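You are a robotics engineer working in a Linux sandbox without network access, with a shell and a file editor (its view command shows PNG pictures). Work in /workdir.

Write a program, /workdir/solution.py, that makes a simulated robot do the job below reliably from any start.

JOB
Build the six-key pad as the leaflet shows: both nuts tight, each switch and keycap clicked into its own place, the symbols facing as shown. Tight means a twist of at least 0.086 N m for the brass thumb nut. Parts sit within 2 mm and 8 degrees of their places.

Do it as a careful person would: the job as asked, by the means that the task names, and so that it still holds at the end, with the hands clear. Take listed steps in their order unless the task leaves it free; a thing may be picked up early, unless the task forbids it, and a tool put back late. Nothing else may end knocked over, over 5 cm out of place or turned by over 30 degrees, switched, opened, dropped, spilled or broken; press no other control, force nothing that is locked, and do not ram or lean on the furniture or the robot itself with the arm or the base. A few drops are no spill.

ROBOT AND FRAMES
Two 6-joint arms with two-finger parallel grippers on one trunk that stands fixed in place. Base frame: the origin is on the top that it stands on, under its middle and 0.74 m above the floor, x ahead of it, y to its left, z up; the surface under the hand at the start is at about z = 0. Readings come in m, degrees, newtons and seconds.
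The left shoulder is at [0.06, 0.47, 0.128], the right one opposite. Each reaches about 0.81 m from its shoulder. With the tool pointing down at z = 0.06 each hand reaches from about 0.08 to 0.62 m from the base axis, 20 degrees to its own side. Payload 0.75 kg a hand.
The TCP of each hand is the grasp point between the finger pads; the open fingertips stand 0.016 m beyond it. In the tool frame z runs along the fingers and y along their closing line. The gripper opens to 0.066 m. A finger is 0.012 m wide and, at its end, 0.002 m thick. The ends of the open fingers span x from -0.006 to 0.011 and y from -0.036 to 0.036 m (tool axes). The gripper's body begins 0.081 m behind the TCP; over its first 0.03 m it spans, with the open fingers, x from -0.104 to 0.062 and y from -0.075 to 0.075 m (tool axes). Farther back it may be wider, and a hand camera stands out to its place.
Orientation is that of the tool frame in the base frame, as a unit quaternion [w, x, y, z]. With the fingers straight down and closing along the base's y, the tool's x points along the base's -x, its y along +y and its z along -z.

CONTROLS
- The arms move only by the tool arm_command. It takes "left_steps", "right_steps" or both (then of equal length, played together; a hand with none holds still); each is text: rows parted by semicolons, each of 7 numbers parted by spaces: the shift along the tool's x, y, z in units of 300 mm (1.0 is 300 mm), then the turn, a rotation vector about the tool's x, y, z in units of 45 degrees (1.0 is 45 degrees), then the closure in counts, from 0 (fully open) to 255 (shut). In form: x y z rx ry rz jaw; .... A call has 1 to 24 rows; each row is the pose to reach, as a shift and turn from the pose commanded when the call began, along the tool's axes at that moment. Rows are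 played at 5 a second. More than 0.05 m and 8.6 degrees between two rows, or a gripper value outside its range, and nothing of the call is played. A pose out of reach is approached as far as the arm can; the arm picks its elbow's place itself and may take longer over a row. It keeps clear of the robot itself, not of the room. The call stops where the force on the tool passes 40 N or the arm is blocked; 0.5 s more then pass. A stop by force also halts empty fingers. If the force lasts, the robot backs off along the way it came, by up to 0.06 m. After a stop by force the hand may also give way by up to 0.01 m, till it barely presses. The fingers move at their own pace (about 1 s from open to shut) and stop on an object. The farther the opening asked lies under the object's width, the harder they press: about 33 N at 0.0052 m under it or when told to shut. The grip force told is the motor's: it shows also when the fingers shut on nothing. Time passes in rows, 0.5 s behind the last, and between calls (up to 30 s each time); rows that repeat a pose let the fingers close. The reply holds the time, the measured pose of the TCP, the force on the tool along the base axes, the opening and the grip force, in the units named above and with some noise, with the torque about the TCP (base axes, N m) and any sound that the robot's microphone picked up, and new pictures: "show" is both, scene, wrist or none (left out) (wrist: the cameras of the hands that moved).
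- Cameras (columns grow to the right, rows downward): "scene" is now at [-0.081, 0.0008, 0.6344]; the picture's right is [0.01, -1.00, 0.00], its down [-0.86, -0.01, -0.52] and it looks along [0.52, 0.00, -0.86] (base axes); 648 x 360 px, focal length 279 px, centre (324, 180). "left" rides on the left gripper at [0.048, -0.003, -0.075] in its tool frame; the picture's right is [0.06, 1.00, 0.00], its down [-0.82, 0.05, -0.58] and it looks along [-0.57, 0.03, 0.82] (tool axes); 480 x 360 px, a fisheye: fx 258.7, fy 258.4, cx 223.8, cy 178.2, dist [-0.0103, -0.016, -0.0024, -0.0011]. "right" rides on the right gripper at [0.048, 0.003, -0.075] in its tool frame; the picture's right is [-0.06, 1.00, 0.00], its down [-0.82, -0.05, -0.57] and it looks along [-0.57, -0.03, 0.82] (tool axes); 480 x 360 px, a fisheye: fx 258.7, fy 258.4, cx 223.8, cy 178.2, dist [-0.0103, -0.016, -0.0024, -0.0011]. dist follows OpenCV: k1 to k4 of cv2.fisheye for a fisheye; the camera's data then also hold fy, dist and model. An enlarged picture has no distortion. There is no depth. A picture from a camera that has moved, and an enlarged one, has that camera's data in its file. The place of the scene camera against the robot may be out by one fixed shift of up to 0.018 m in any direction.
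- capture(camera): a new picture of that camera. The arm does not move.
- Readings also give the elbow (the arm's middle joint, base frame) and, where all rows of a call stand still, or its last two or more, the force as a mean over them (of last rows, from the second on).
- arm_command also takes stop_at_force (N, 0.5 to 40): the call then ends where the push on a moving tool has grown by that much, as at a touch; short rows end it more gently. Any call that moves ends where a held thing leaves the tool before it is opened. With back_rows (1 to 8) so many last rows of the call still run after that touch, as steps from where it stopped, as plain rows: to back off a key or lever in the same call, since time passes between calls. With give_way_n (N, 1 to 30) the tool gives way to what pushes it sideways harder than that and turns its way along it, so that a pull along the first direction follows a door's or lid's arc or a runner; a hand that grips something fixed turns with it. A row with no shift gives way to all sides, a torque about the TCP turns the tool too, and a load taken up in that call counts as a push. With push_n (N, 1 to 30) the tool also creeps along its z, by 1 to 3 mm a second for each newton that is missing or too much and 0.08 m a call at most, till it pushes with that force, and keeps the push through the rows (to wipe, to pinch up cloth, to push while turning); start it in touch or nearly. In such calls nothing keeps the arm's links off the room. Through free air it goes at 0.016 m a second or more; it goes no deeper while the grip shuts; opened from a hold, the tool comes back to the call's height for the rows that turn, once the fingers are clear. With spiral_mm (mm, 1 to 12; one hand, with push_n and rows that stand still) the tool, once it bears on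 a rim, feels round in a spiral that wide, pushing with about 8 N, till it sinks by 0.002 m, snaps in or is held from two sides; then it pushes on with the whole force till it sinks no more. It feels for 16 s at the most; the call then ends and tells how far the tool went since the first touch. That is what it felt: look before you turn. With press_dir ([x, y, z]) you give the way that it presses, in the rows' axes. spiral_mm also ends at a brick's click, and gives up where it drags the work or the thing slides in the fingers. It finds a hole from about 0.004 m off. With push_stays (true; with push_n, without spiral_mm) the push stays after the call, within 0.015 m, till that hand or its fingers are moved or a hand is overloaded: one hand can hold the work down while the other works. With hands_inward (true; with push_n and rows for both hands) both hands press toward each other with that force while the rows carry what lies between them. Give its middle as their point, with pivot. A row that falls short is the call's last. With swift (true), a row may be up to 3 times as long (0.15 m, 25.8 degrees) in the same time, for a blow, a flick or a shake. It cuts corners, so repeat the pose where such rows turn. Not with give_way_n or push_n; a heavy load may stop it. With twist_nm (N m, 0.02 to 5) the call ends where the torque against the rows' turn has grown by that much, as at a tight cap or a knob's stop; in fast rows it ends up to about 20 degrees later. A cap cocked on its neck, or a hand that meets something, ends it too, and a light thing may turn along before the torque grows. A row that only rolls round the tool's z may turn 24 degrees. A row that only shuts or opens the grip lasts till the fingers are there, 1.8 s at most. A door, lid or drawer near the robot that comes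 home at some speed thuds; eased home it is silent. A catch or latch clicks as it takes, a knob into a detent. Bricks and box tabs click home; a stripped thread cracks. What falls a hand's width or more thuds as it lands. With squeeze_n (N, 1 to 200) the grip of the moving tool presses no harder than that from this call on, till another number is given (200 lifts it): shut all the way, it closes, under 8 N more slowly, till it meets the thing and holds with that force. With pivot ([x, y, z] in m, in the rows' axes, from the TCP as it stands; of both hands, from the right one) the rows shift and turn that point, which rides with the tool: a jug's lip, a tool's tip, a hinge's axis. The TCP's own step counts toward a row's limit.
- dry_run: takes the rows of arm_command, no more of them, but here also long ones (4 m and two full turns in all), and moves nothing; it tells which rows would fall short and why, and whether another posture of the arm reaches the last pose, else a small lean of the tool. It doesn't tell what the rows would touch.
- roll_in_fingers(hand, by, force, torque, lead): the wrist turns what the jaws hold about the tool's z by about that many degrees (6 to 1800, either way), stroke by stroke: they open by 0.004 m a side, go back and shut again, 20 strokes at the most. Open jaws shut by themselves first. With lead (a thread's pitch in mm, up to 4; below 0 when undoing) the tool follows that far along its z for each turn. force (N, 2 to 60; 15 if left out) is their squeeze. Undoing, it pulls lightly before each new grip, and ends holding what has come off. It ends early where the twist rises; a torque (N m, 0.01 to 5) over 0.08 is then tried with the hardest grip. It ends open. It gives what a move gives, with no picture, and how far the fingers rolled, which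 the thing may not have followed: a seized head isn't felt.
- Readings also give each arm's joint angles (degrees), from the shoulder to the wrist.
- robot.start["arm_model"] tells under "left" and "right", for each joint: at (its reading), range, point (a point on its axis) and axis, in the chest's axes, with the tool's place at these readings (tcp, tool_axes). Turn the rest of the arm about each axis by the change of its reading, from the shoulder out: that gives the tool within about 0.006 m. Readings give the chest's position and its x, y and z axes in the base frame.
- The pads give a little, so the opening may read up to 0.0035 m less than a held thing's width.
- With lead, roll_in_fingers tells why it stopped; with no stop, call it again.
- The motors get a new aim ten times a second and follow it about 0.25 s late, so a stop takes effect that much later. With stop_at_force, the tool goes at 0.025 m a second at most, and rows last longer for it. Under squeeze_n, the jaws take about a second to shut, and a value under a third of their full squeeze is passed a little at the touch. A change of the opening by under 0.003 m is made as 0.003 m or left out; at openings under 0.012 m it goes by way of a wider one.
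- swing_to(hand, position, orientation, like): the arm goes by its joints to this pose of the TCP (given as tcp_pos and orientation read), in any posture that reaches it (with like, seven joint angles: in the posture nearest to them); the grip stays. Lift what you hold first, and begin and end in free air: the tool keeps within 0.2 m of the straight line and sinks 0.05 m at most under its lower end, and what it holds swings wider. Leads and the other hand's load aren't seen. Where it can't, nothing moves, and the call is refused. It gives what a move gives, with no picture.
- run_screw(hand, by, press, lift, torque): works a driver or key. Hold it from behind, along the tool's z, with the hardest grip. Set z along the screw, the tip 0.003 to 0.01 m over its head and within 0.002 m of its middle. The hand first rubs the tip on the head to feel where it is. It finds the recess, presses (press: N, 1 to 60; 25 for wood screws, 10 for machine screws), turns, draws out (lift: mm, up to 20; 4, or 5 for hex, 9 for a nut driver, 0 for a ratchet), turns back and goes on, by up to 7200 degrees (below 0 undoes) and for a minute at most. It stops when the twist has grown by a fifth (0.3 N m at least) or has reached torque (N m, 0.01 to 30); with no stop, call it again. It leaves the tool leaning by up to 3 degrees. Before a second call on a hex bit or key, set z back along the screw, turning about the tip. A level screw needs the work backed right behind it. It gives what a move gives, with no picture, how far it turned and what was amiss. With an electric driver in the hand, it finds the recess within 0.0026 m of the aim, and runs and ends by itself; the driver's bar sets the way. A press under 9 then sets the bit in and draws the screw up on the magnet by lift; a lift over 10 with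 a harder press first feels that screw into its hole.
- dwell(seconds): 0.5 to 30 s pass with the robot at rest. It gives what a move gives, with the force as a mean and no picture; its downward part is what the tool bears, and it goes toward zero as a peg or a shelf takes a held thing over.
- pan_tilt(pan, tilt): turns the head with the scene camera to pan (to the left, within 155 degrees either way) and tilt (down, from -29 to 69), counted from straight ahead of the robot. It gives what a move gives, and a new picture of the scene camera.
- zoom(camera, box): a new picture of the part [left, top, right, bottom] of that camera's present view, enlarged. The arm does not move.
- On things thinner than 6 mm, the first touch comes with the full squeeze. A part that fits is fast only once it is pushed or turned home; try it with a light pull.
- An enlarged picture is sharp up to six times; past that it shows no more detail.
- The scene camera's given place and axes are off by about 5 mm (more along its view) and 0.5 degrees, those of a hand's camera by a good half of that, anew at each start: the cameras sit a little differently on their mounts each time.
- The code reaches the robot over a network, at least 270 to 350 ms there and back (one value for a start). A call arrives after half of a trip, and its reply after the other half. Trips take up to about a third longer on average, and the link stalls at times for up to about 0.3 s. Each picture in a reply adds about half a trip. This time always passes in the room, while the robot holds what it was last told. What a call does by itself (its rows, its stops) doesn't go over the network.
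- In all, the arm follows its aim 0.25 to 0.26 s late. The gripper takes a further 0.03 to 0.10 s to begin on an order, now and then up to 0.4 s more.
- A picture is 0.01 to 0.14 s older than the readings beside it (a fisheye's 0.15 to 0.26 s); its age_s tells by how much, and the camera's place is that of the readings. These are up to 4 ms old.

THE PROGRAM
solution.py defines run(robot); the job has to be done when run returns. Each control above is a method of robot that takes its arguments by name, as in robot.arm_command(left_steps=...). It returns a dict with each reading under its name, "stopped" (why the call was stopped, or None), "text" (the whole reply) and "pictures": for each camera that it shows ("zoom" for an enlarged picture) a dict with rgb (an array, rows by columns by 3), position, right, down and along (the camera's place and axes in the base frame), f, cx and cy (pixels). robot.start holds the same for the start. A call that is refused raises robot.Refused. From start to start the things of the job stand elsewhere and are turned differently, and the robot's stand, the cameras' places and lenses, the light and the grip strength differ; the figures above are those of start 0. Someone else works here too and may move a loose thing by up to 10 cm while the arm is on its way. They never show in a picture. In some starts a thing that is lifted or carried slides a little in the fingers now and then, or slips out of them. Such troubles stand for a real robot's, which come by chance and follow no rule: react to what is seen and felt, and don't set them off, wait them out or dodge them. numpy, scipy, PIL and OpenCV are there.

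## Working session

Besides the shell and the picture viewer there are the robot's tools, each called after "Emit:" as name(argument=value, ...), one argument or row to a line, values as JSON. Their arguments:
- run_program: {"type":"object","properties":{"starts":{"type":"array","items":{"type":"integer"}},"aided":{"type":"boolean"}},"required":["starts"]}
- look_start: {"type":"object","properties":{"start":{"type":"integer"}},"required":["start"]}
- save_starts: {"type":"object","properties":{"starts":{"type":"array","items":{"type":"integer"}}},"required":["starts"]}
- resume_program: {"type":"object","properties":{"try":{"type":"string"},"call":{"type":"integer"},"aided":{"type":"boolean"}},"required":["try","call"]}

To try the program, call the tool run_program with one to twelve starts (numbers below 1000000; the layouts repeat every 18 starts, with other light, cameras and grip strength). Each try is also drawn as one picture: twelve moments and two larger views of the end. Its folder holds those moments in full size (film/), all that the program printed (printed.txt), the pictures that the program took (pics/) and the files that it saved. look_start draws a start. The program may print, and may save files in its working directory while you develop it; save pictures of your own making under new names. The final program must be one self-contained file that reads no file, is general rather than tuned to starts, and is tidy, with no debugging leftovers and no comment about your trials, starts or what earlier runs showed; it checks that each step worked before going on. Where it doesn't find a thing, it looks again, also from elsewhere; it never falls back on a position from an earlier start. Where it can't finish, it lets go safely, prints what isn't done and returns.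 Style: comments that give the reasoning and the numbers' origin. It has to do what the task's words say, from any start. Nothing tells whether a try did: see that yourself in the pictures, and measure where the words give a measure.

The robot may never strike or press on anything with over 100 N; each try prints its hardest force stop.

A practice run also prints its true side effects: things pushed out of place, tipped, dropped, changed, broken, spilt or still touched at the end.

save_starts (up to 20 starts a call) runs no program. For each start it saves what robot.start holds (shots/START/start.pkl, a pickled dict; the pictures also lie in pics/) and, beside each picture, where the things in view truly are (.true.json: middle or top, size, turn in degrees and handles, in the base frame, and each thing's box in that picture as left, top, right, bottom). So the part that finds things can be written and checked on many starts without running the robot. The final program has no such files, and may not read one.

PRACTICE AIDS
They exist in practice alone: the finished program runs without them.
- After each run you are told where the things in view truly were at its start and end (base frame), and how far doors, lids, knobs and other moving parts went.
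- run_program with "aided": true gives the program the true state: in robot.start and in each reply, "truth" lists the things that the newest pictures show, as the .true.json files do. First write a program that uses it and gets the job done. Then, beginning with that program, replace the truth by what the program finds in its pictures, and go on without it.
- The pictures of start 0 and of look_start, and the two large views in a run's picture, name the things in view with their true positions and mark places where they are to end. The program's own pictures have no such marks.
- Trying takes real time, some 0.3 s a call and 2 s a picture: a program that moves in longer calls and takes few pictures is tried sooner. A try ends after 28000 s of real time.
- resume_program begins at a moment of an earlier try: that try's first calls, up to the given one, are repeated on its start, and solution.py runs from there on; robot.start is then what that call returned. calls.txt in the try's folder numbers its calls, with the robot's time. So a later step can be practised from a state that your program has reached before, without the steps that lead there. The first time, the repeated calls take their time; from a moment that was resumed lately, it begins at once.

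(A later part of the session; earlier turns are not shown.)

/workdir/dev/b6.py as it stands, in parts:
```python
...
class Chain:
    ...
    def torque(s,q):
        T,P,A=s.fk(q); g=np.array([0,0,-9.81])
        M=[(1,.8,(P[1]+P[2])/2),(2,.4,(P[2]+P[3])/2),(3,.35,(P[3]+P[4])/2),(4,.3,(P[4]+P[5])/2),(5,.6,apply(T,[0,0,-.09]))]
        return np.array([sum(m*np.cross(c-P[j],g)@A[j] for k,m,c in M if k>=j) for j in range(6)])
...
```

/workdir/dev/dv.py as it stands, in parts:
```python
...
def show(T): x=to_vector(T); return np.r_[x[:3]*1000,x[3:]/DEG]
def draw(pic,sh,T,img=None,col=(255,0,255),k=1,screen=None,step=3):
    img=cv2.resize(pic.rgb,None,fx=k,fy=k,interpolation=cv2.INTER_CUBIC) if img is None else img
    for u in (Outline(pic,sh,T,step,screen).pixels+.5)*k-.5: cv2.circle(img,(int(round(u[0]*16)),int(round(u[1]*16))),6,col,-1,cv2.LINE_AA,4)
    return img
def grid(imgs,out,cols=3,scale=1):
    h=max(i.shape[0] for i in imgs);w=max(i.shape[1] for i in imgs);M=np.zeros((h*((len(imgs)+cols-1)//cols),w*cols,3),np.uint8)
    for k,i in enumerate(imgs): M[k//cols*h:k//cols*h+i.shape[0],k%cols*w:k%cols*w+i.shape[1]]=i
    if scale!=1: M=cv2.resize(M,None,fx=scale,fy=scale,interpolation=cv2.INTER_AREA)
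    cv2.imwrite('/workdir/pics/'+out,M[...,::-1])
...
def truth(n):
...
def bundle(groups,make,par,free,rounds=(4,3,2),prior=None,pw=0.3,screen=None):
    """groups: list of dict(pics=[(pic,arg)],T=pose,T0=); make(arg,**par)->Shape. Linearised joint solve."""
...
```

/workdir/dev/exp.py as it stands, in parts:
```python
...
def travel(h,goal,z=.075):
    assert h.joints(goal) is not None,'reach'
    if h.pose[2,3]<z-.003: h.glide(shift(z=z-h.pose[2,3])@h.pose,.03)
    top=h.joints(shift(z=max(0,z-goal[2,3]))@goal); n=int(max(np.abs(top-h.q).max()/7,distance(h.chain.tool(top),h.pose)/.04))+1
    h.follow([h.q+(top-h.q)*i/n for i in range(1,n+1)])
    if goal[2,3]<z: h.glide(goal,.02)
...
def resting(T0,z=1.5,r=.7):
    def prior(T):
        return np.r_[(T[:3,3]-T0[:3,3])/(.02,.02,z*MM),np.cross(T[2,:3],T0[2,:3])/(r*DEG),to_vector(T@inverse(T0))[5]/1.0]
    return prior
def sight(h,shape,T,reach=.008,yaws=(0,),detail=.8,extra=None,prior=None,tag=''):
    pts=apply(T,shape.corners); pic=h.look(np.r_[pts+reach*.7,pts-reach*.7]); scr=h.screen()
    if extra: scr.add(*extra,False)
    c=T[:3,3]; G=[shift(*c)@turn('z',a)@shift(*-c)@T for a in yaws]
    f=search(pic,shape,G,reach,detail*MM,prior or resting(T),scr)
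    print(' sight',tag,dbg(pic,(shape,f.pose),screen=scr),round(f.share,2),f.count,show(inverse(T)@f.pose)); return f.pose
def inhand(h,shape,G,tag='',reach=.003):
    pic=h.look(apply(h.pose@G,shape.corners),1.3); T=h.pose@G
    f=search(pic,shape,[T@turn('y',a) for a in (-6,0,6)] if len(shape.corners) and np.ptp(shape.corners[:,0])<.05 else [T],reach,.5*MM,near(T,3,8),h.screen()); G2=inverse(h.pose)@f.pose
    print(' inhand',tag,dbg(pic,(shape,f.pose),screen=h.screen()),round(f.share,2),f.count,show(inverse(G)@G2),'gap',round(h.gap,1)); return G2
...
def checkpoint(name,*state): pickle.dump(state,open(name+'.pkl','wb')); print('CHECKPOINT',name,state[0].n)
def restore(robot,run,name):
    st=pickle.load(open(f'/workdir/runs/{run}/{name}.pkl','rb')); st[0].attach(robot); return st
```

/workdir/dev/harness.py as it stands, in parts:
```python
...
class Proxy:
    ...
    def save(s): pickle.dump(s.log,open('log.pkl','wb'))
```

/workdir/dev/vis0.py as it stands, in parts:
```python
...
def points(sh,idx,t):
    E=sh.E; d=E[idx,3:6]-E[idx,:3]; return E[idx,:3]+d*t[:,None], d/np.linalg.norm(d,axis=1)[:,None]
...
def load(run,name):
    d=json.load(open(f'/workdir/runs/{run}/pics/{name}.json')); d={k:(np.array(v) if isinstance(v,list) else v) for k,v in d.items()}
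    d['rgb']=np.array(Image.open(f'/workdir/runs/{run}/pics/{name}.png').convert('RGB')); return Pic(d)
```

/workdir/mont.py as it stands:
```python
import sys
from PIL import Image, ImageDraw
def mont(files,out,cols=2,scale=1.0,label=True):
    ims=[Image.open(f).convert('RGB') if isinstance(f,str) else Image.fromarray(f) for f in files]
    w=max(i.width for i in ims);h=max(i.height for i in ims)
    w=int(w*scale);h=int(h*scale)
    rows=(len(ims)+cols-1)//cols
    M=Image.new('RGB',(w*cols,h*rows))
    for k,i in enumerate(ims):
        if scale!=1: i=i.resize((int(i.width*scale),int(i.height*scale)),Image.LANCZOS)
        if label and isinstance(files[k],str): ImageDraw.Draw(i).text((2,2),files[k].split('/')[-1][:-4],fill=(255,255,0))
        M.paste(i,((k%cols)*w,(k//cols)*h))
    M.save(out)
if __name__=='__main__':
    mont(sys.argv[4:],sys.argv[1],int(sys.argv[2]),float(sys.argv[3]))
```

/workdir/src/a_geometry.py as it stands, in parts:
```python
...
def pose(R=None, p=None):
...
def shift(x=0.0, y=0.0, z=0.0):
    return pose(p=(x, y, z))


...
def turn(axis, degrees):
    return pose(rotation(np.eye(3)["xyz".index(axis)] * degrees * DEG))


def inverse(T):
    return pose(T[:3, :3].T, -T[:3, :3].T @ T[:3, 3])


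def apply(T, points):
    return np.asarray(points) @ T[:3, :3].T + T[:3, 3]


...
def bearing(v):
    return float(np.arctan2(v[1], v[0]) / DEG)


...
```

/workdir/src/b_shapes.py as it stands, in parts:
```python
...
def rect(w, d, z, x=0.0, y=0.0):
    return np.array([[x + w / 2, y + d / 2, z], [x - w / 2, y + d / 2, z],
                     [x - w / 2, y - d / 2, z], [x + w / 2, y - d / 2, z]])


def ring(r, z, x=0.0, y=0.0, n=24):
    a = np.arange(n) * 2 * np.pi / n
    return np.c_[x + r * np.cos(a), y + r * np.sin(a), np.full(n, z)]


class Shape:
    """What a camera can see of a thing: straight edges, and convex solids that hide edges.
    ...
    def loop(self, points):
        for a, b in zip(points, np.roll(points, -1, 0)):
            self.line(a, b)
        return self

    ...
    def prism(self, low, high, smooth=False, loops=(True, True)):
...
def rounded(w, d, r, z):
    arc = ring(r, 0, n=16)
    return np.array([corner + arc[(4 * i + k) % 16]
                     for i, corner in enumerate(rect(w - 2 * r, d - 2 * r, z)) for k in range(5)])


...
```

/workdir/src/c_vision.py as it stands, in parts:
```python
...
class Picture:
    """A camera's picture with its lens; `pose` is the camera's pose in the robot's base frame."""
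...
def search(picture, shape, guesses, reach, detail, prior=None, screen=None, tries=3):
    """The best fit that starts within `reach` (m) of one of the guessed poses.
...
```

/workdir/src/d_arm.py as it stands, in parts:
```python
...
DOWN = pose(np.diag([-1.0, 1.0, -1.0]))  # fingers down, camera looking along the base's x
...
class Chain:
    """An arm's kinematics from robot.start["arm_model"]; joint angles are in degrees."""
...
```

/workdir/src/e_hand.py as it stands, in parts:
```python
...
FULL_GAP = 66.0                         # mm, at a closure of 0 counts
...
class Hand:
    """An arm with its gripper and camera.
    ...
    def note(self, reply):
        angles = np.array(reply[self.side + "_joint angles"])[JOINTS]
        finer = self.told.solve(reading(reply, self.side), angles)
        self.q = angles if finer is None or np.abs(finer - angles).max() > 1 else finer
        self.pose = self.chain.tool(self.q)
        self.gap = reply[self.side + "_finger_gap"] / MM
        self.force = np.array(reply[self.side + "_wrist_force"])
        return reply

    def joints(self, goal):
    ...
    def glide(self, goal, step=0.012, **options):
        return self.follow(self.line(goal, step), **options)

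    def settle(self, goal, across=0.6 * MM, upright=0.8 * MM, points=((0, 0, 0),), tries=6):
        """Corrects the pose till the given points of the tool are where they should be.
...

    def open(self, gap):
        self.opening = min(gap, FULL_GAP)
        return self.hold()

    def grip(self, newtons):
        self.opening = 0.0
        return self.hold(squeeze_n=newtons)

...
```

```bash
cd /workdir && python3 mont.py pics/t.png 4 0.8 runs/018_start105/d00[1-9].png runs/018_start105/d01*.png && python3 - <<'EOF'
import pickle
L=pickle.load(open('/workdir/runs/018_start105/log.pkl','rb'))
for n,k,r in L:
    if n=='roll_in_fingers': print({a:b for a,b in r.items() if a not in('truth',) and not a.startswith('left')})
EOF
```

```text
{'stopped': None, 'text': 'time: 233.8\nleft_tcp_pos: [0.2996, 0.4705, 0.2136]\nleft_orientation: [0.001, 0.017, 1.0, -0.005]\nleft_wrist_force: [0.3, 0.0, 0.2]\nleft_mean force: [0.13, 0.2, 0.0]\nleft_wrist_torque: [0.05, 0.0, 0.0]\nleft_finger_gap: 0.042\nleft_gripper_force: 0.1\nleft_joint angles: [-0.6, -22.6, 0.0, 115.4, 0.6, 87.1, -2.7]\nleft_elbow: [0.0001, 0.4688, 0.4279]\nright_tcp_pos: [0.2666, -0.0647, 0.046]\nright_orientation: [0.021, 0.464, 0.886, 0.002]\nright_wrist_force: [1.9, 3.6, -0.8]\nright_mean force: [1.54, 4.02, 0.16]\nright_wrist_torque: [-0.16, 0.09, -0.02]\nright_finger_gap: 0.0262\nright_gripper_force: 0.0\nright_joint angles: [64.0, 25.4, 0.0, 89.7, -2.6, 64.6, 120.3]\nright_elbow: [0.14, -0.3061, 0.3729]\nchest position: [0.0001, -0.0002, 0.1278]\nchest axes: [[1.0, 0.0, 0.0], [0.0, 1.0, 0.0], [0.0, 0.0, 1.0]]\nhead pan, tilt: [17.6, 59.8]\nfingers rolled: 360.0\nstrokes: 6', 'time': 233.8, 'right_tcp_pos': [0.2666, -0.0647, 0.046], 'right_orientation': [0.021, 0.464, 0.886, 0.002], 'right_wrist_force': [1.9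, 3.6, -0.8], 'right_mean force': [1.54, 4.02, 0.16], 'right_wrist_torque': [-0.16, 0.09, -0.02], 'right_finger_gap': 0.0262, 'right_gripper_force': 0.0, 'right_joint angles': [64.0, 25.4, 0.0, 89.7, -2.6, 64.6, 120.3], 'right_elbow': [0.14, -0.3061, 0.3729], 'chest position': [0.0001, -0.0002, 0.1278], 'chest axes': [[1.0, 0.0, 0.0], [0.0, 1.0, 0.0], [0.0, 0.0, 1.0]], 'head pan, tilt': [17.6, 59.8], 'fingers rolled': 360.0, 'strokes': 6}
{'stopped': None, 'text': 'time: 268.1\nleft_tcp_pos: [0.2995, 0.4705, 0.2136]\nleft_orientation: [0.001, 0.017, 1.0, -0.005]\nleft_wrist_force: [-0.4, -0.6, 0.2]\nleft_mean force: [0.03, -0.05, 0.18]\nleft_wrist_torque: [-0.04, -0.05, -0.01]\nleft_finger_gap: 0.042\nleft_gripper_force: 0.0\nleft_joint angles: [-0.6, -22.6, 0.0, 115.4, 0.6, 87.1, -2.6]\nleft_elbow: [0.0001, 0.4688, 0.4279]\nright_tcp_pos: [0.2641, -0.0665, 0.0434]\nright_orientation: [0.022, 0.455, 0.89, -0.001]\nright_wrist_force: [-0.3, -1.5, 0.3]\nright_mean force: [-1.27, -1.96, -0.6]\nright_wrist_torque: [0.01, 0.03, 0.0]\nright_finger_gap: 0.026\nright_gripper_force: 0.1\nright_joint angles: [64.3, 25.4, 0.0, 90.3, -2.7, 64.5, 119.6]\nright_elbow: [0.1389, -0.3049, 0.373]\nchest position: [0.0001, -0.0002, 0.1278]\nchest axes: [[1.0, 0.0, 0.0], [0.0, 1.0, 0.0], [0.0, 0.0, 1.0]]\nhead pan, tilt: [17.6, 59.8]\nfingers rolled: 360.0\nstrokes: 4', 'time': 268.1, 'right_tcp_pos': [0.2641, -0.0665, 0.0434], 'right_orientation': [0.022, 0.455, 0.89, -0.001], 'right_wrist_force': [-0.3, -1.5, 0.3], 'right_mean force': [-1.27, -1.96, -0.6], 'right_wrist_torque': [0.01, 0.03, 0.0], 'right_finger_gap': 0.026, 'right_gripper_force': 0.1, 'right_joint angles': [64.3, 25.4, 0.0, 90.3, -2.7, 64.5, 119.6], 'right_elbow': [0.1389, -0.3049, 0.373], 'chest position': [0.0001, -0.0002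, 0.1278], 'chest axes': [[1.0, 0.0, 0.0], [0.0, 1.0, 0.0], [0.0, 0.0, 1.0]], 'head pan, tilt': [17.6, 59.8], 'fingers rolled': 360.0, 'strokes': 4}
{'stopped': None, 'text': 'time: 295.3\nleft_tcp_pos: [0.2995, 0.4705, 0.2137]\nleft_orientation: [0.001, 0.017, 1.0, -0.005]\nleft_wrist_force: [-0.8, -0.4, -0.3]\nleft_mean force: [0.03, 0.02, 0.01]\nleft_wrist_torque: [0.01, 0.02, -0.02]\nleft_finger_gap: 0.042\nleft_gripper_force: 0.1\nleft_joint angles: [-0.6, -22.6, 0.0, 115.4, 0.6, 87.1, -2.6]\nleft_elbow: [0.0001, 0.4688, 0.4279]\nright_tcp_pos: [0.264, -0.0676, 0.0417]\nright_orientation: [0.022, 0.453, 0.891, -0.003]\nright_wrist_force: [1.5, 2.1, 0.6]\nright_mean force: [1.07, 1.95, 0.66]\nright_wrist_torque: [-0.1, 0.08, 0.0]\nright_finger_gap: 0.0262\nright_gripper_force: 0.1\nright_joint angles: [64.2, 25.4, 0.0, 90.7, -2.8, 64.2, 119.3]\nright_elbow: [0.139, -0.306, 0.3729]\nchest position: [0.0001, -0.0002, 0.1278]\nchest axes: [[1.0, 0.0, 0.0], [0.0, 1.0, 0.0], [0.0, 0.0, 1.0]]\nhead pan, tilt: [17.6, 59.8]\nfingers rolled: 360.0\nstrokes: 3', 'time': 295.3, 'right_tcp_pos': [0.264, -0.0676, 0.0417], 'right_orientation': [0.022, 0.453, 0.891, -0.003], 'right_wrist_force': [1.5, 2.1, 0.6], 'right_mean force': [1.07, 1.95, 0.66], 'right_wrist_torque': [-0.1, 0.08, 0.0], 'right_finger_gap': 0.0262, 'right_gripper_force': 0.1, 'right_joint angles': [64.2, 25.4, 0.0, 90.7, -2.8, 64.2, 119.3], 'right_elbow': [0.139, -0.306, 0.3729], 'chest position': [0.0001, -0.0002, 0.1278], 'chest axes': [[1.0, 0.0, 0.0], [0.0, 1.0, 0.0], [0.0, 0.0, 1.0]], 'head pan, tilt': [17.6, 59.8], 'fingers rolled': 360.0, 'strokes': 3}
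{'stopped': None, 'text': 'time: 329.6\nleft_tcp_pos: [0.2995, 0.4705, 0.2137]\nleft_orientation: [0.001, 0.017, 1.0, -0.005]\nleft_wrist_force: [0.5, 0.0, -0.5]\nleft_mean force: [0.03, -0.3, 0.03]\nleft_wrist_torque: [0.0, 0.01, -0.01]\nleft_finger_gap: 0.042\nleft_gripper_force: 0.0\nleft_joint angles: [-0.6, -22.6, 0.0, 115.4, 0.6, 87.1, -2.6]\nleft_elbow: [0.0001, 0.4688, 0.4279]\nright_tcp_pos: [0.2622, -0.0684, 0.0427]\nright_orientation: [0.021, 0.444, 0.896, -0.009]\nright_wrist_force: [-0.6, -1.7, 0.5]\nright_mean force: [-1.25, -2.96, 0.38]\nright_wrist_torque: [-0.01, 0.04, -0.03]\nright_finger_gap: 0.0462\nright_gripper_force: 0.0\nright_joint angles: [64.3, 25.6, 0.0, 90.2, -2.6, 65.3, 118.1]\nright_elbow: [0.1389, -0.305, 0.3731]\nchest position: [0.0001, -0.0002, 0.1278]\nchest axes: [[1.0, 0.0, 0.0], [0.0, 1.0, 0.0], [0.0, 0.0, 1.0]]\nhead pan, tilt: [17.6, 59.8]\nfingers rolled: 360.0\nstrokes: 3', 'time': 329.6, 'right_tcp_pos': [0.2622, -0.0684, 0.0427], 'right_orientation': [0.021, 0.444, 0.896, -0.009], 'right_wrist_force': [-0.6, -1.7, 0.5], 'right_mean force': [-1.25, -2.96, 0.38], 'right_wrist_torque': [-0.01, 0.04, -0.03], 'right_finger_gap': 0.0462, 'right_gripper_force': 0.0, 'right_joint angles': [64.3, 25.6, 0.0, 90.2, -2.6, 65.3, 118.1], 'right_elbow': [0.1389, -0.305, 0.3731], 'chest position': [0.0001, -0.0002, 0.1278], 'chest axes': [[1.0, 0.0, 0.0], [0.0, 1.0, 0.0], [0.0, 0.0, 1.0]], 'head pan, tilt': [17.6, 59.8], 'fingers rolled': 360.0, 'strokes': 3}
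```

View /workdir/pics/t.png

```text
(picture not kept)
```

```bash
cd /workdir && ls runs/018_start105/pics | head -40 && python3 - <<'EOF'
import cv2
a=cv2.imread('/workdir/runs/018_start105/d005.png')[60:340,50:380]
cv2.imwrite('/workdir/pics/t.png',cv2.resize(a,None,fx=3,fy=3,interpolation=cv2.INTER_CUBIC))
EOF
```

```text
131_zoom.json
131_zoom.png
133_zoom.json
133_zoom.png
137_zoom.json
137_zoom.png
139_zoom.json
139_zoom.png
144_zoom.json
144_zoom.png
148_zoom.json
148_zoom.png
149_zoom.json
149_zoom.png
157_zoom.json
157_zoom.png
160_zoom.json
160_zoom.png
163_zoom.json
163_zoom.png
166_zoom.json
166_zoom.png
169_zoom.json
169_zoom.png
```

View /workdir/pics/t.png

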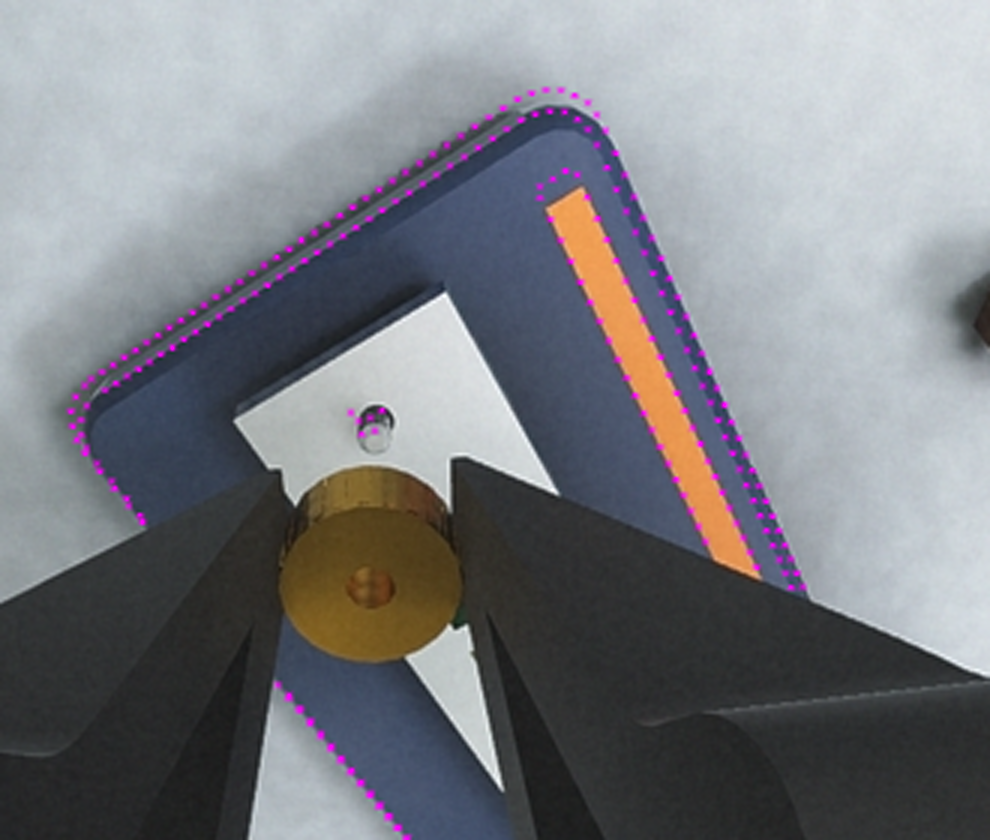

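```bash
cd /workdir
cat > dev/c1.py <<'EOF'
from exp import *
L=log('011_start105'); 
h=Hand.__new__(Hand)
st=L[0][2]
print(Chain(st,'right').limits, Chain(st,'right').home, Chain(st,'right').points[-1],Chain(st,'right').axes[-1])
print([(i,n) for i,(n,k,r) in enumerate(L) if n=='zoom' and k['camera']!='scene'])
ims=[]
for i,(n,k,r) in enumerate(L):
    if n=='zoom' and k['camera']=='right' : ims.append(r['pictures']['zoom']['rgb'])
grid(ims[1:13],'t.png',4,.8)
EOF
cd dev && python3 c1.py
```

```text
[[-175.  175.]
 [-104.   70.]
 [   2.  178.]
 [-175.  175.]
 [-105.  126.]
 [-175.  175.]] [[-1.   -0.   -0.01  0.32]
 [-0.    1.   -0.01 -0.14]
 [ 0.01 -0.01 -1.    0.24]
 [ 0.    0.    0.    1.  ]] [ 0.32 -0.14  0.34] [-0.01 -0.01 -1.  ]
[(19, 'zoom'), (22, 'zoom'), (25, 'zoom'), (30, 'zoom'), (34, 'zoom'), (38, 'zoom'), (42, 'zoom'), (46, 'zoom'), (50, 'zoom'), (54, 'zoom'), (58, 'zoom'), (62, 'zoom'), (66, 'zoom'), (70, 'zoom'), (74, 'zoom'), (78, 'zoom'), (82, 'zoom'), (86, 'zoom'), (89, 'zoom'), (92, 'zoom'), (97, 'zoom'), (101, 'zoom'), (105, 'zoom'), (109, 'zoom'), (113, 'zoom'), (117, 'zoom'), (121, 'zoom'), (125, 'zoom'), (129, 'zoom'), (133, 'zoom'), (137, 'zoom'), (141, 'zoom'), (145, 'zoom'), (149, 'zoom')]
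```

View /workdir/pics/t.png

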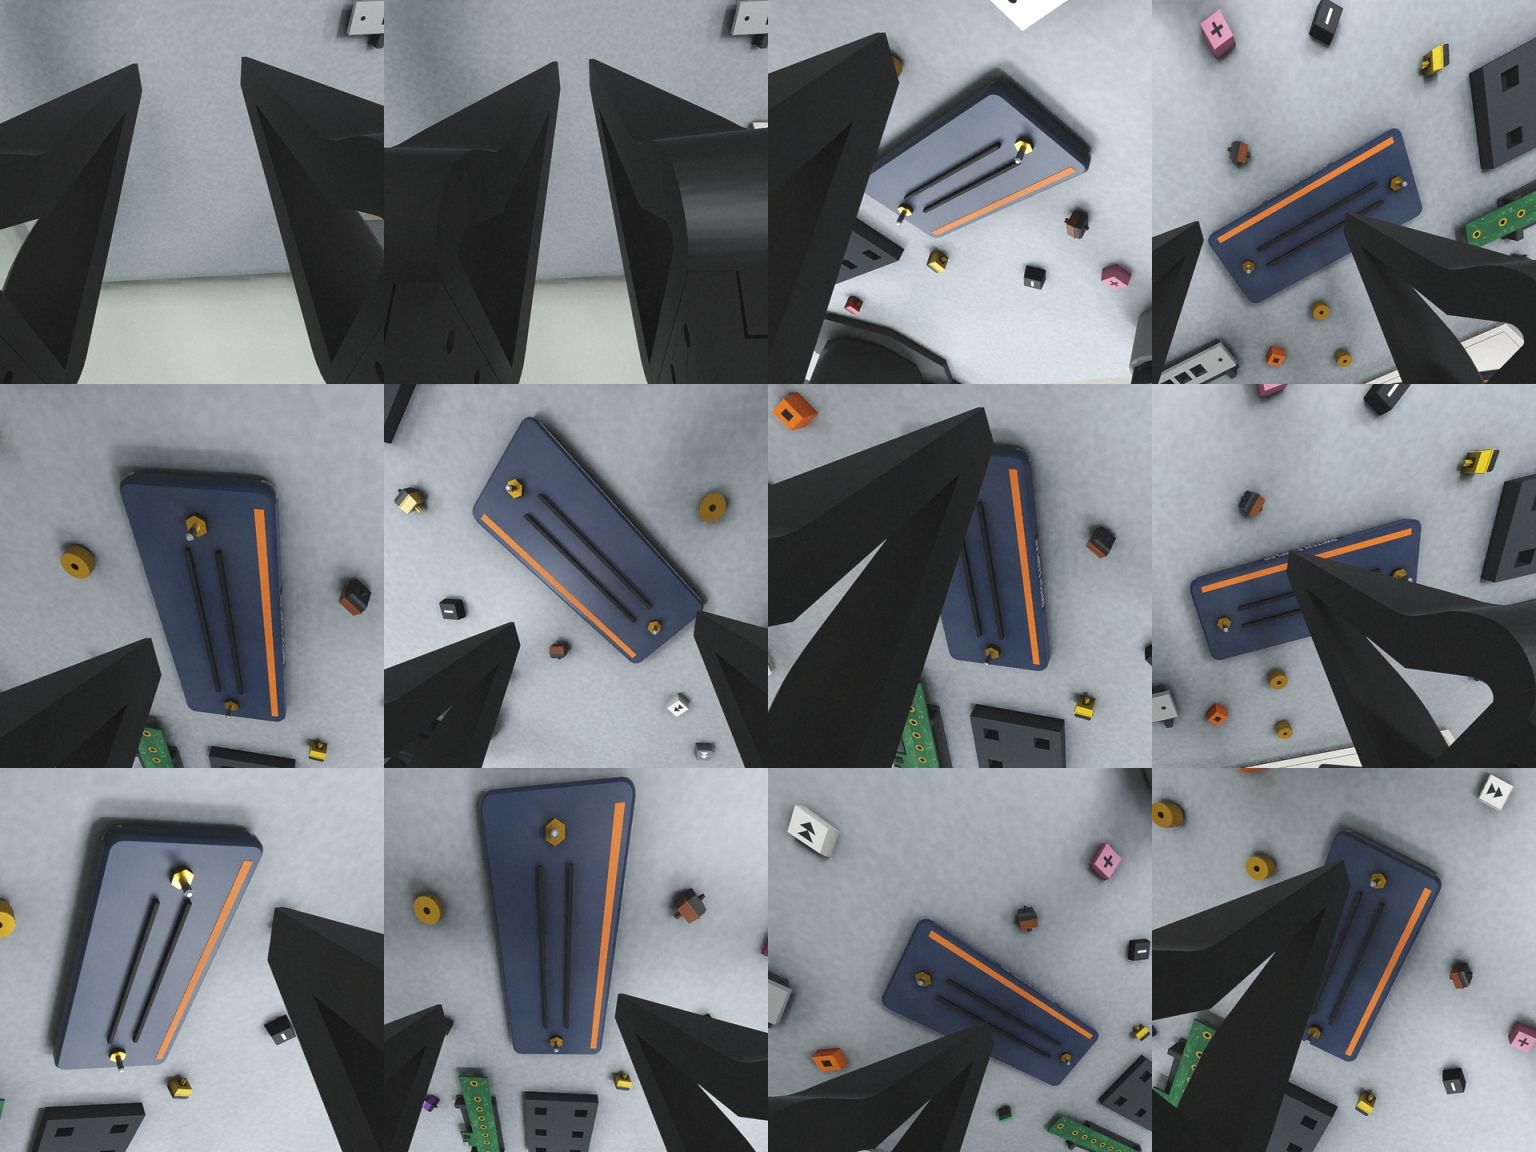

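```bash
cd /workdir/dev && cat > c2.py <<'EOF'
from exp import *
def make(arg,z0=1.5,w=189.8,d=83.9,z1=12,w1=189.8,d1=83.9):
    s = Shape().prism(rounded(w1, d1, 8, z1), rounded(186.2, 80.1, 6.5, DECK_Z), True)
    s.prism(rounded(w, d, 8, z0), rounded(w1, d1, 8, z1),True,(True,False))
    for y in (-9, 9):
        s.prism(rect(120, 3.1, DECK_Z, y=y), rect(120, 3.1, 18.7, y=y))
    for x in STUD_X:
        s.prism(ring(6.03, DECK_Z, x, n=6), ring(6.03, 18.9, x, n=6))
        s.prism(ring(2.05, SEAT_Z, x, n=12), ring(2.05, STUD_TOP - 1.1, x, n=12), True, (False, False))
        s.prism(ring(2.05, STUD_TOP - 1.1, x, n=12), ring(1.22, STUD_TOP, x, n=12), True, (False, True))
    return s.loop(rect(170.2, 5.15, DECK_Z + 0.05, y=-33.95))
groups=[]
for n in (105,100,103):
    L=log('011_start%d'%n); t=truth(n)['keypad base']; pad=shift(*t['centre'][:2])@turn('z',t['yaw'])
    for i,(nm,k,r) in enumerate(L):
        if nm=='zoom' and k['camera']=='right' and i>27 and i<84:
            pic=Picture(r['pictures']['zoom'])
            f=search(pic,B,[shift(z=z)@pad@turn('z',a) for a in range(-9,10,3) for z in(-.015,0,.015)],.04,2.5*MM,tries=4)
            if f.share>.6: groups.append(dict(pics=[(pic,0)],T=f.pose))
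print(len(groups))
for z0 in(0,2): par=bundle(groups,make,dict(z0=z0,w=189.8,d=83.9,z1=12,w1=189.8,d1=83.9),['z0','z1'],rounds=(3,2))
grid([draw(g['pics'][0][0],make(0,**par),g['T'],step=8) for g in groups[:24:3]],'t.png',4,.9)
EOF
time python3 c2.py
```

```text
0Traceback (most recent call last):
  File "/workdir/dev/c2.py", line 21, in <module>
    for z0 in(0,2): par=bundle(groups,make,dict(z0=z0,w=189.8,d=83.9,z1=12,w1=189.8,d1=83.9),['z0','z1'],rounds=(3,2))
                        ~~~~~~^^^^^^^^^^^^^^^^^^^^^^^^^^^^^^^^^^^^^^^^^^^^^^^^^^^^^^^^^^^^^^^^^^^^^^^^^^^^^^^^^^^^^^^^
  File "/workdir/dev/dv.py", line 52, in bundle
    print({k:(round(float(par[k]),2),round(float(s),2)) for k,s in zip(free,np.sqrt(np.diag(np.linalg.inv(H))))},'share',np.round(np.percentile(shares,[0,25,50,100]),2))
                                                                                                                                  ~~~~~~~~~~~~~^^^^^^^^^^^^^^^^^^^^^^
    return _quantile_unchecked(
        a, q, axis, out, overwrite_input, method, keepdims, weights)
    return _ureduce(a,
                    func=_quantile_ureduce_func,
    ...<5 lines>...
                    overwrite_input=overwrite_input,
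                    method=method)
    r = func(a, **kwargs)
    result = _quantile(arr,
                       quantiles=q,
    ...<2 lines>...
                       out=out,
                       weights=wgt)
    slices_having_nans = np.isnan(arr[-1, ...])
                                  ~~~^^^^^^^^^
IndexError: index -1 is out of bounds for axis 0 with size 0

real	0m1.006s
user	0m0.903s
sys	0m0.240s
```

```bash
cd /workdir/dev && sed -i "s/k\['camera'\]=='right' and i>27 and i<84/k['camera']!='scene' and i>27 and i<84/; s/if nm=='zoom' and/if nm=='zoom' and/" c2.py && python3 - <<'EOF'
from exp import *
L=log('011_start105')
print([(i,n,k.get('camera')) for i,(n,k,r) in enumerate(L)][17:40])
print([(i,k.get('camera')) for i,(n,k,r) in enumerate(L) if n=='zoom'][-20:])
EOF
time python3 c2.py
```

```text
[(17, 'arm_command', None), (18, 'capture', 'left'), (19, 'zoom', 'left'), (20, 'arm_command', None), (21, 'capture', 'left'), (22, 'zoom', 'left'), (23, 'arm_command', None), (24, 'capture', 'left'), (25, 'zoom', 'left'), (26, 'arm_command', None), (27, 'swing_to', None), (28, 'dwell', None), (29, 'capture', 'left'), (30, 'zoom', 'left'), (31, 'swing_to', None), (32, 'dwell', None), (33, 'capture', 'left'), (34, 'zoom', 'left'), (35, 'swing_to', None), (36, 'dwell', None), (37, 'capture', 'left'), (38, 'zoom', 'left'), (39, 'swing_to', None)]
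[(82, 'left'), (86, 'right'), (89, 'right'), (92, 'right'), (97, 'right'), (101, 'right'), (105, 'right'), (109, 'right'), (113, 'right'), (117, 'right'), (121, 'right'), (125, 'right'), (129, 'right'), (133, 'right'), (137, 'right'), (141, 'right'), (145, 'right'), (149, 'right'), (154, 'scene'), (157, 'scene')]
29
{'z0': (-0.11, 0.11), 'z1': (12.15, 0.06)} share [0.6  0.71 0.77 0.91]
{'z0': (4.4, 0.12), 'z1': (12.2, 0.06)} share [0.59 0.71 0.79 0.92]
real	0m17.807s
user	0m17.476s
sys	0m0.289s
```

```bash
cd /workdir/dev && python3 - <<'EOF'
from exp import *
import cv2
a=cv2.imread('/workdir/runs/018_start105/pics/148_zoom.png'); b=cv2.imread('/workdir/runs/018_start105/pics/149_zoom.png')
L=log('011_start105'); c=L[97][2]['pictures']['zoom']['rgb'][...,::-1]; d=L[121][2]['pictures']['zoom']['rgb'][...,::-1]
g=lambda i:(255*(i/255.)**.6).astype(np.uint8)
ims=[cv2.resize(g(x),(720,480),interpolation=cv2.INTER_CUBIC) for x in (a[90:210,70:250],b[:200,:300],c[60:200,210:420],d[40:160,40:220])]
grid([i[...,::-1] for i in ims],'t.png',2)
EOF
```

```text
(no output)
```

View /workdir/pics/t.png

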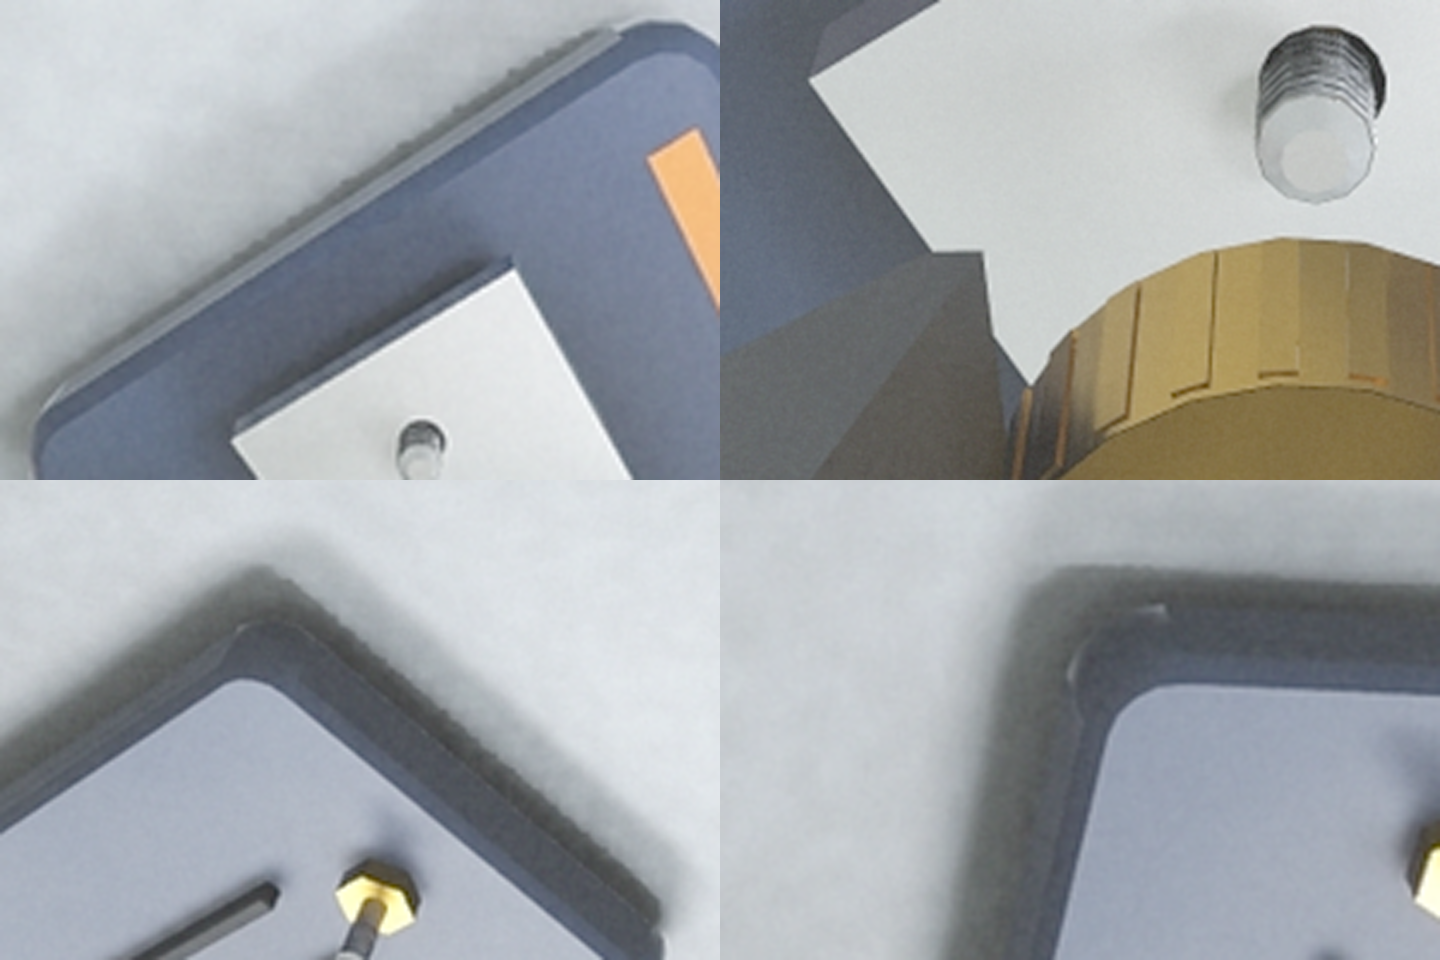

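```bash
cd /workdir && python3 - <<'EOF'
import re
p='src/e_hand.py'; s=open(p).read()
s=s.replace('''    def open(self, gap):''','''    def roll(self, degrees, step=23.0, **options):
        """Turns the wrist's last joint alone, so that the rest of the arm stays put."""
        n = int(abs(degrees) / step) + 1
        closure = round(255 * (1 - self.opening / FULL_GAP))
        rows = ";".join(f"0 0 0 0 0 {degrees / 45 * i / n:.5f} {closure}" for i in range(1, n + 1))
        before = self.q[5]
        reply = self.note(self.robot.arm_command(**{self.side + "_steps": rows}, **options))
        self.order = self.order @ turn("z", self.q[5] - before if reply["stopped"] else degrees)
        return reply

    def open(self, gap):''')
s=s.replace('''        self.force = np.array(reply[self.side + "_wrist_force"])
''','''        self.force = np.array(reply[self.side + "_wrist_force"])
        self.torque = np.array(reply[self.side + "_wrist_torque"])
''')
open(p,'w').write(s)
EOF
cat >> dev/exp.py <<'EOF'
PT=PLATE_TOP
def stack_shape():
    s=Shape().add(B,edges=False).add(BOARD,shift(z=SEAT_Z*MM),False).add(PLATE,shift(z=(SEAT_Z+1.6)*MM),False)
    s.loop(rect(170.2, 5.15, DECK_Z + 0.05, y=-33.95)).loop(rect(170,32,PT))
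    for x in KEY_X: s.loop(rect(14.24,14.24,PT,x))
    for x in STUD_X: s.loop(ring(2.2,PT,x,n=16)).prism(ring(2.05, PT, x, n=12), ring(2.05, STUD_TOP - 1.1, x, n=12), True, (False, False))
    s.corners=np.r_[rect(175,40,PT),rect(172,5,15,y=-34)]*MM
    return s
STACK=stack_shape()
def tr(R,*names): return [(n,R.truth[n]['centre'],R.truth[n]['yaw'],R.truth[n]['tilt']) for n in names]
EOF
cat > solution.py <<'EOF'
import sys; sys.path.insert(0,'/workdir/dev')
from exp import *
def run(robot):
    R,h_,pad,G=restore(robot,'018_start105','overstud'); H=h_; h=H['right']
    stud=shift(75*MM,0,STUD_TOP*MM); axis=inverse(h.chain.flange)[:3,3]*(1,1,0)
    h.glide(shift(z=.025)@h.pose); pad=sight(h,STACK,pad,.005,extra=(NUT,h.pose@G),prior=resting(pad,1,.2),tag='pad')
    def goal(z,q6,pt): 
        p=(pad@stud)[:3,3]+[0,0,z]; g=turn('z',bearing(-h.pose[:3,0])-(q6-h.q[5]))@DOWN
        return shift(*(p-g[:3,:3]@pt))@g
    travel(h,goal(.025,-150,G[:3,3]),.05); print(h.q)
    pad=sight(h,STACK,pad,.002,extra=(NUT,h.pose@G),prior=resting(pad,1,.2),tag='pad'); G=inhand(h,NUT,G)
    h.glide(goal(.004,-150,G[:3,3]),.006); ok=h.settle(goal(.002,-150,G[:3,3]),.5*MM,1*MM,[G[:3,3]],8); print(ok,show(inverse(pad@stud)@h.pose@G))
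    h.glide(goal(-.003,-150,G[:3,3]),.002); print(show(inverse(pad@stud)@h.pose@G),h.force); G=inhand(h,NUT,G)
    checkpoint('onstud',R,H,pad,G); T=h.pose@G
    for i in range(9):
        if i: h.grip(10)
        tq=[]
        for k in range(2): h.roll(150); tq.append(h.torque[2])
        h.open(26); h.roll(-300)
        T=sight(h,NUT,T,.003,prior=resting(T,2,1),tag='nut')
        print(i,'t',R.t,'nut',(inverse(pad@stud)@T)[:3,3]*1e3,'axis',apply(inverse(T)@h.pose,axis)[2]*1e3,(apply(h.pose,axis)-T[:3,3])[:2]*1e3,tq,tr(R,'keypad base','brass thumb nut'))
        checkpoint('s%d'%i,R,H,pad,T)
    R.save()
EOF
```

```text
(no output)
```

Emit:
resume_program(
  try="018_start105",
  call=21,
  aided=true,
)

```text
start 105: the program ran to its end; ended at 327 s after 90 calls; force stops 0; side effects: none; picture: runs/019_start105/film.png
truly, at the start (base frame, m): keypad base middle [0.265, 0.011, 0.016], turned -88.0 degrees; keypad circuit board middle [0.36, 0.226, 0.016], turned -91.0 degrees; switch plate middle [0.348, -0.218, 0.017], turned -89.0 degrees; brass thumb nut middle [0.435, -0.025, 0.006], turned 0.0 degrees; brass thumb nut middle [0.355, -0.023, 0.006], turned 155.0 degrees; red key switch middle [0.169, 0.346, 0.008], turned -101.0 degrees; yellow key switch middle [0.19, 0.146, 0.008], turned -99.0 degrees; blue key switch middle [0.341, 0.387, 0.008], turned 75.0 degrees; brown key switch middle [0.179, -0.024, 0.008], turned 49.0 degrees; green key switch middle [0.371, 0.08, 0.008], turned 54.0 degrees; purple key switch middle [0.416, 0.201, 0.008], turned -38.0 degrees; white keycap middle [0.225, -0.154, 0.006], turned 2.0 degrees; teal keycap middle [0.17, -0.273, 0.006], turned -116.0 degrees; grey keycap middle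 [0.207, -0.227, 0.006], turned -130.0 degrees; orange keycap middle [0.388, -0.095, 0.006], turned -50.0 degrees; black keycap middle [0.132, 0.075, 0.006], turned 134.0 degrees
truly, at the end (base frame, m): keypad base middle [0.265, 0.011, 0.016], turned -88.0 degrees; keypad circuit board middle [0.36, 0.226, 0.016], turned -91.0 degrees; switch plate middle [0.348, -0.218, 0.017], turned -89.0 degrees; brass thumb nut middle [0.435, -0.025, 0.006], turned 0.0 degrees; brass thumb nut middle [0.355, -0.023, 0.006], turned 155.0 degrees; red key switch middle [0.169, 0.346, 0.008], turned -101.0 degrees; yellow key switch middle [0.19, 0.146, 0.008], turned -99.0 degrees; blue key switch middle [0.341, 0.387, 0.008], turned 75.0 degrees; brown key switch middle [0.179, -0.024, 0.008], turned 49.0 degrees; green key switch middle [0.371, 0.08, 0.008], turned 54.0 degrees; purple key switch middle [0.416, 0.201, 0.008], turned -38.0 degrees; white keycap middle [0.225, -0.154, 0.006], turned 2.0 degrees; teal keycap middle [0.17, -0.273, 0.006], turned -116.0 degrees; grey keycap middle [0.207, -0.227, 0.006], turned -130.0 degrees; orange keycap middle [0.388, -0.095, 0.006], turned -50.0 degrees; black keycap middle [0.132, 0.075, 0.006], turned 134.0 degrees
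 [3.53 0.72] [np.float64(-0.01), np.float64(0.0)] [('keypad base', [0.265, 0.011, 0.016], -88.0, 0), ('brass thumb nut', [0.435, -0.025, 0.006], 0.0, 0)]
CHECKPOINT s0 171
 sight nut 6 0.0 252 [-1.44  1.66 -0.06  0.   -0.01 -0.23]
1 t 240.4 nut [403.63  18.51 153.13] axis 3.404653297468242 [6.16 0.43] [np.float64(0.03), np.float64(0.0)] [('keypad base', [0.265, 0.011, 0.016], -88.0, 0), ('brass thumb nut', [0.435, -0.025, 0.006], 0.0, 0)]
CHECKPOINT s1 177
 sight nut 7 0.0 230 [-0.  0. -0. -0. -0.  0.]
2 t 252.8 nut [403.63  18.51 153.13] axis 3.591041012790295 [6.43 0.39] [np.float64(-0.01), np.float64(-0.02)] [('keypad base', [0.265, 0.011, 0.016], -88.0, 0), ('brass thumb nut', [0.435, -0.025, 0.006], 0.0, 0)]
CHECKPOINT s2 183
 sight nut 8 0.0 236 [-1.27 -2.81  0.08  0.   -0.01 -0.29]
3 t 265.0 nut [406.72  18.49 153.13] axis 3.6184392369999183 [5.94 3.41] [np.float64(0.03), np.float64(0.01)] [('keypad base', [0.265, 0.011, 0.016], -88.0, 0), ('brass thumb nut', [0.435, -0.025, 0.006], 0.0, 0)]
CHECKPOINT s3 189
 sight nut 9 0.03 249 [-0.93 -4.83  0.14  0.06 -0.24 -6.67]
4 t 277.2 nut [411.51  19.6  153.11] axis 3.3612669576554537 [4.96 8.45] [np.float64(0.01), np.float64(0.0)] [('keypad base', [0.265, 0.011, 0.016], -88.0, 0), ('brass thumb nut', [0.435, -0.025, 0.006], 0.0, 0)]
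CHECKPOINT s4 195
 sight nut 10 0.01 202 [-2.15  3.29 -0.12  0.   -0.02 -0.6 ]
5 t 289.6 nut [409.    16.57 153.16] axis 3.651827691304197 [7.95 5.87] [np.float64(-0.01), np.float64(-0.03)] [('keypad base', [0.265, 0.011, 0.016], -88.0, 0), ('brass thumb nut', [0.435, -0.025, 0.006], 0.0, 0)]
CHECKPOINT s5 201
 sight nut 11 0.06 228 [-0.21 -3.25  0.14 -0.02  0.14  3.8 ]
6 t 302.0 nut [412.18  17.3  153.19] axis 3.410567318290435 [6.93 8.93] [np.float64(-0.03), np.float64(-0.02)] [('keypad base', [0.265, 0.011, 0.016], -88.0, 0), ('brass thumb nut', [0.435, -0.025, 0.006], 0.0, 0)]
CHECKPOINT s6 207
 sight nut 12 0.03 149 [-4.09  2.98 -0.12 -0.09  0.37 10.44]
7 t 314.3 nut [410.8   12.42 153.26] axis 3.813372928892944 [12.26  8.  ] [np.float64(0.03), np.float64(-0.01)] [('keypad base', [0.265, 0.011, 0.016], -88.0, 0), ('brass thumb nut', [0.435, -0.025, 0.006], 0.0, 0)]
CHECKPOINT s7 213
 sight nut 13 0.03 140 [-0.41  0.7  -0.02  0.04 -0.16 -4.41]
8 t 326.5 nut [410.41  11.71 153.28] axis 3.7988391400344024 [12.7   7.47] [np.float64(0.01), np.float64(0.0)] [('keypad base', [0.265, 0.011, 0.016], -88.0, 0), ('brass thumb nut', [0.435, -0.025, 0.006], 0.0, 0)]
CHECKPOINT s8 219
```

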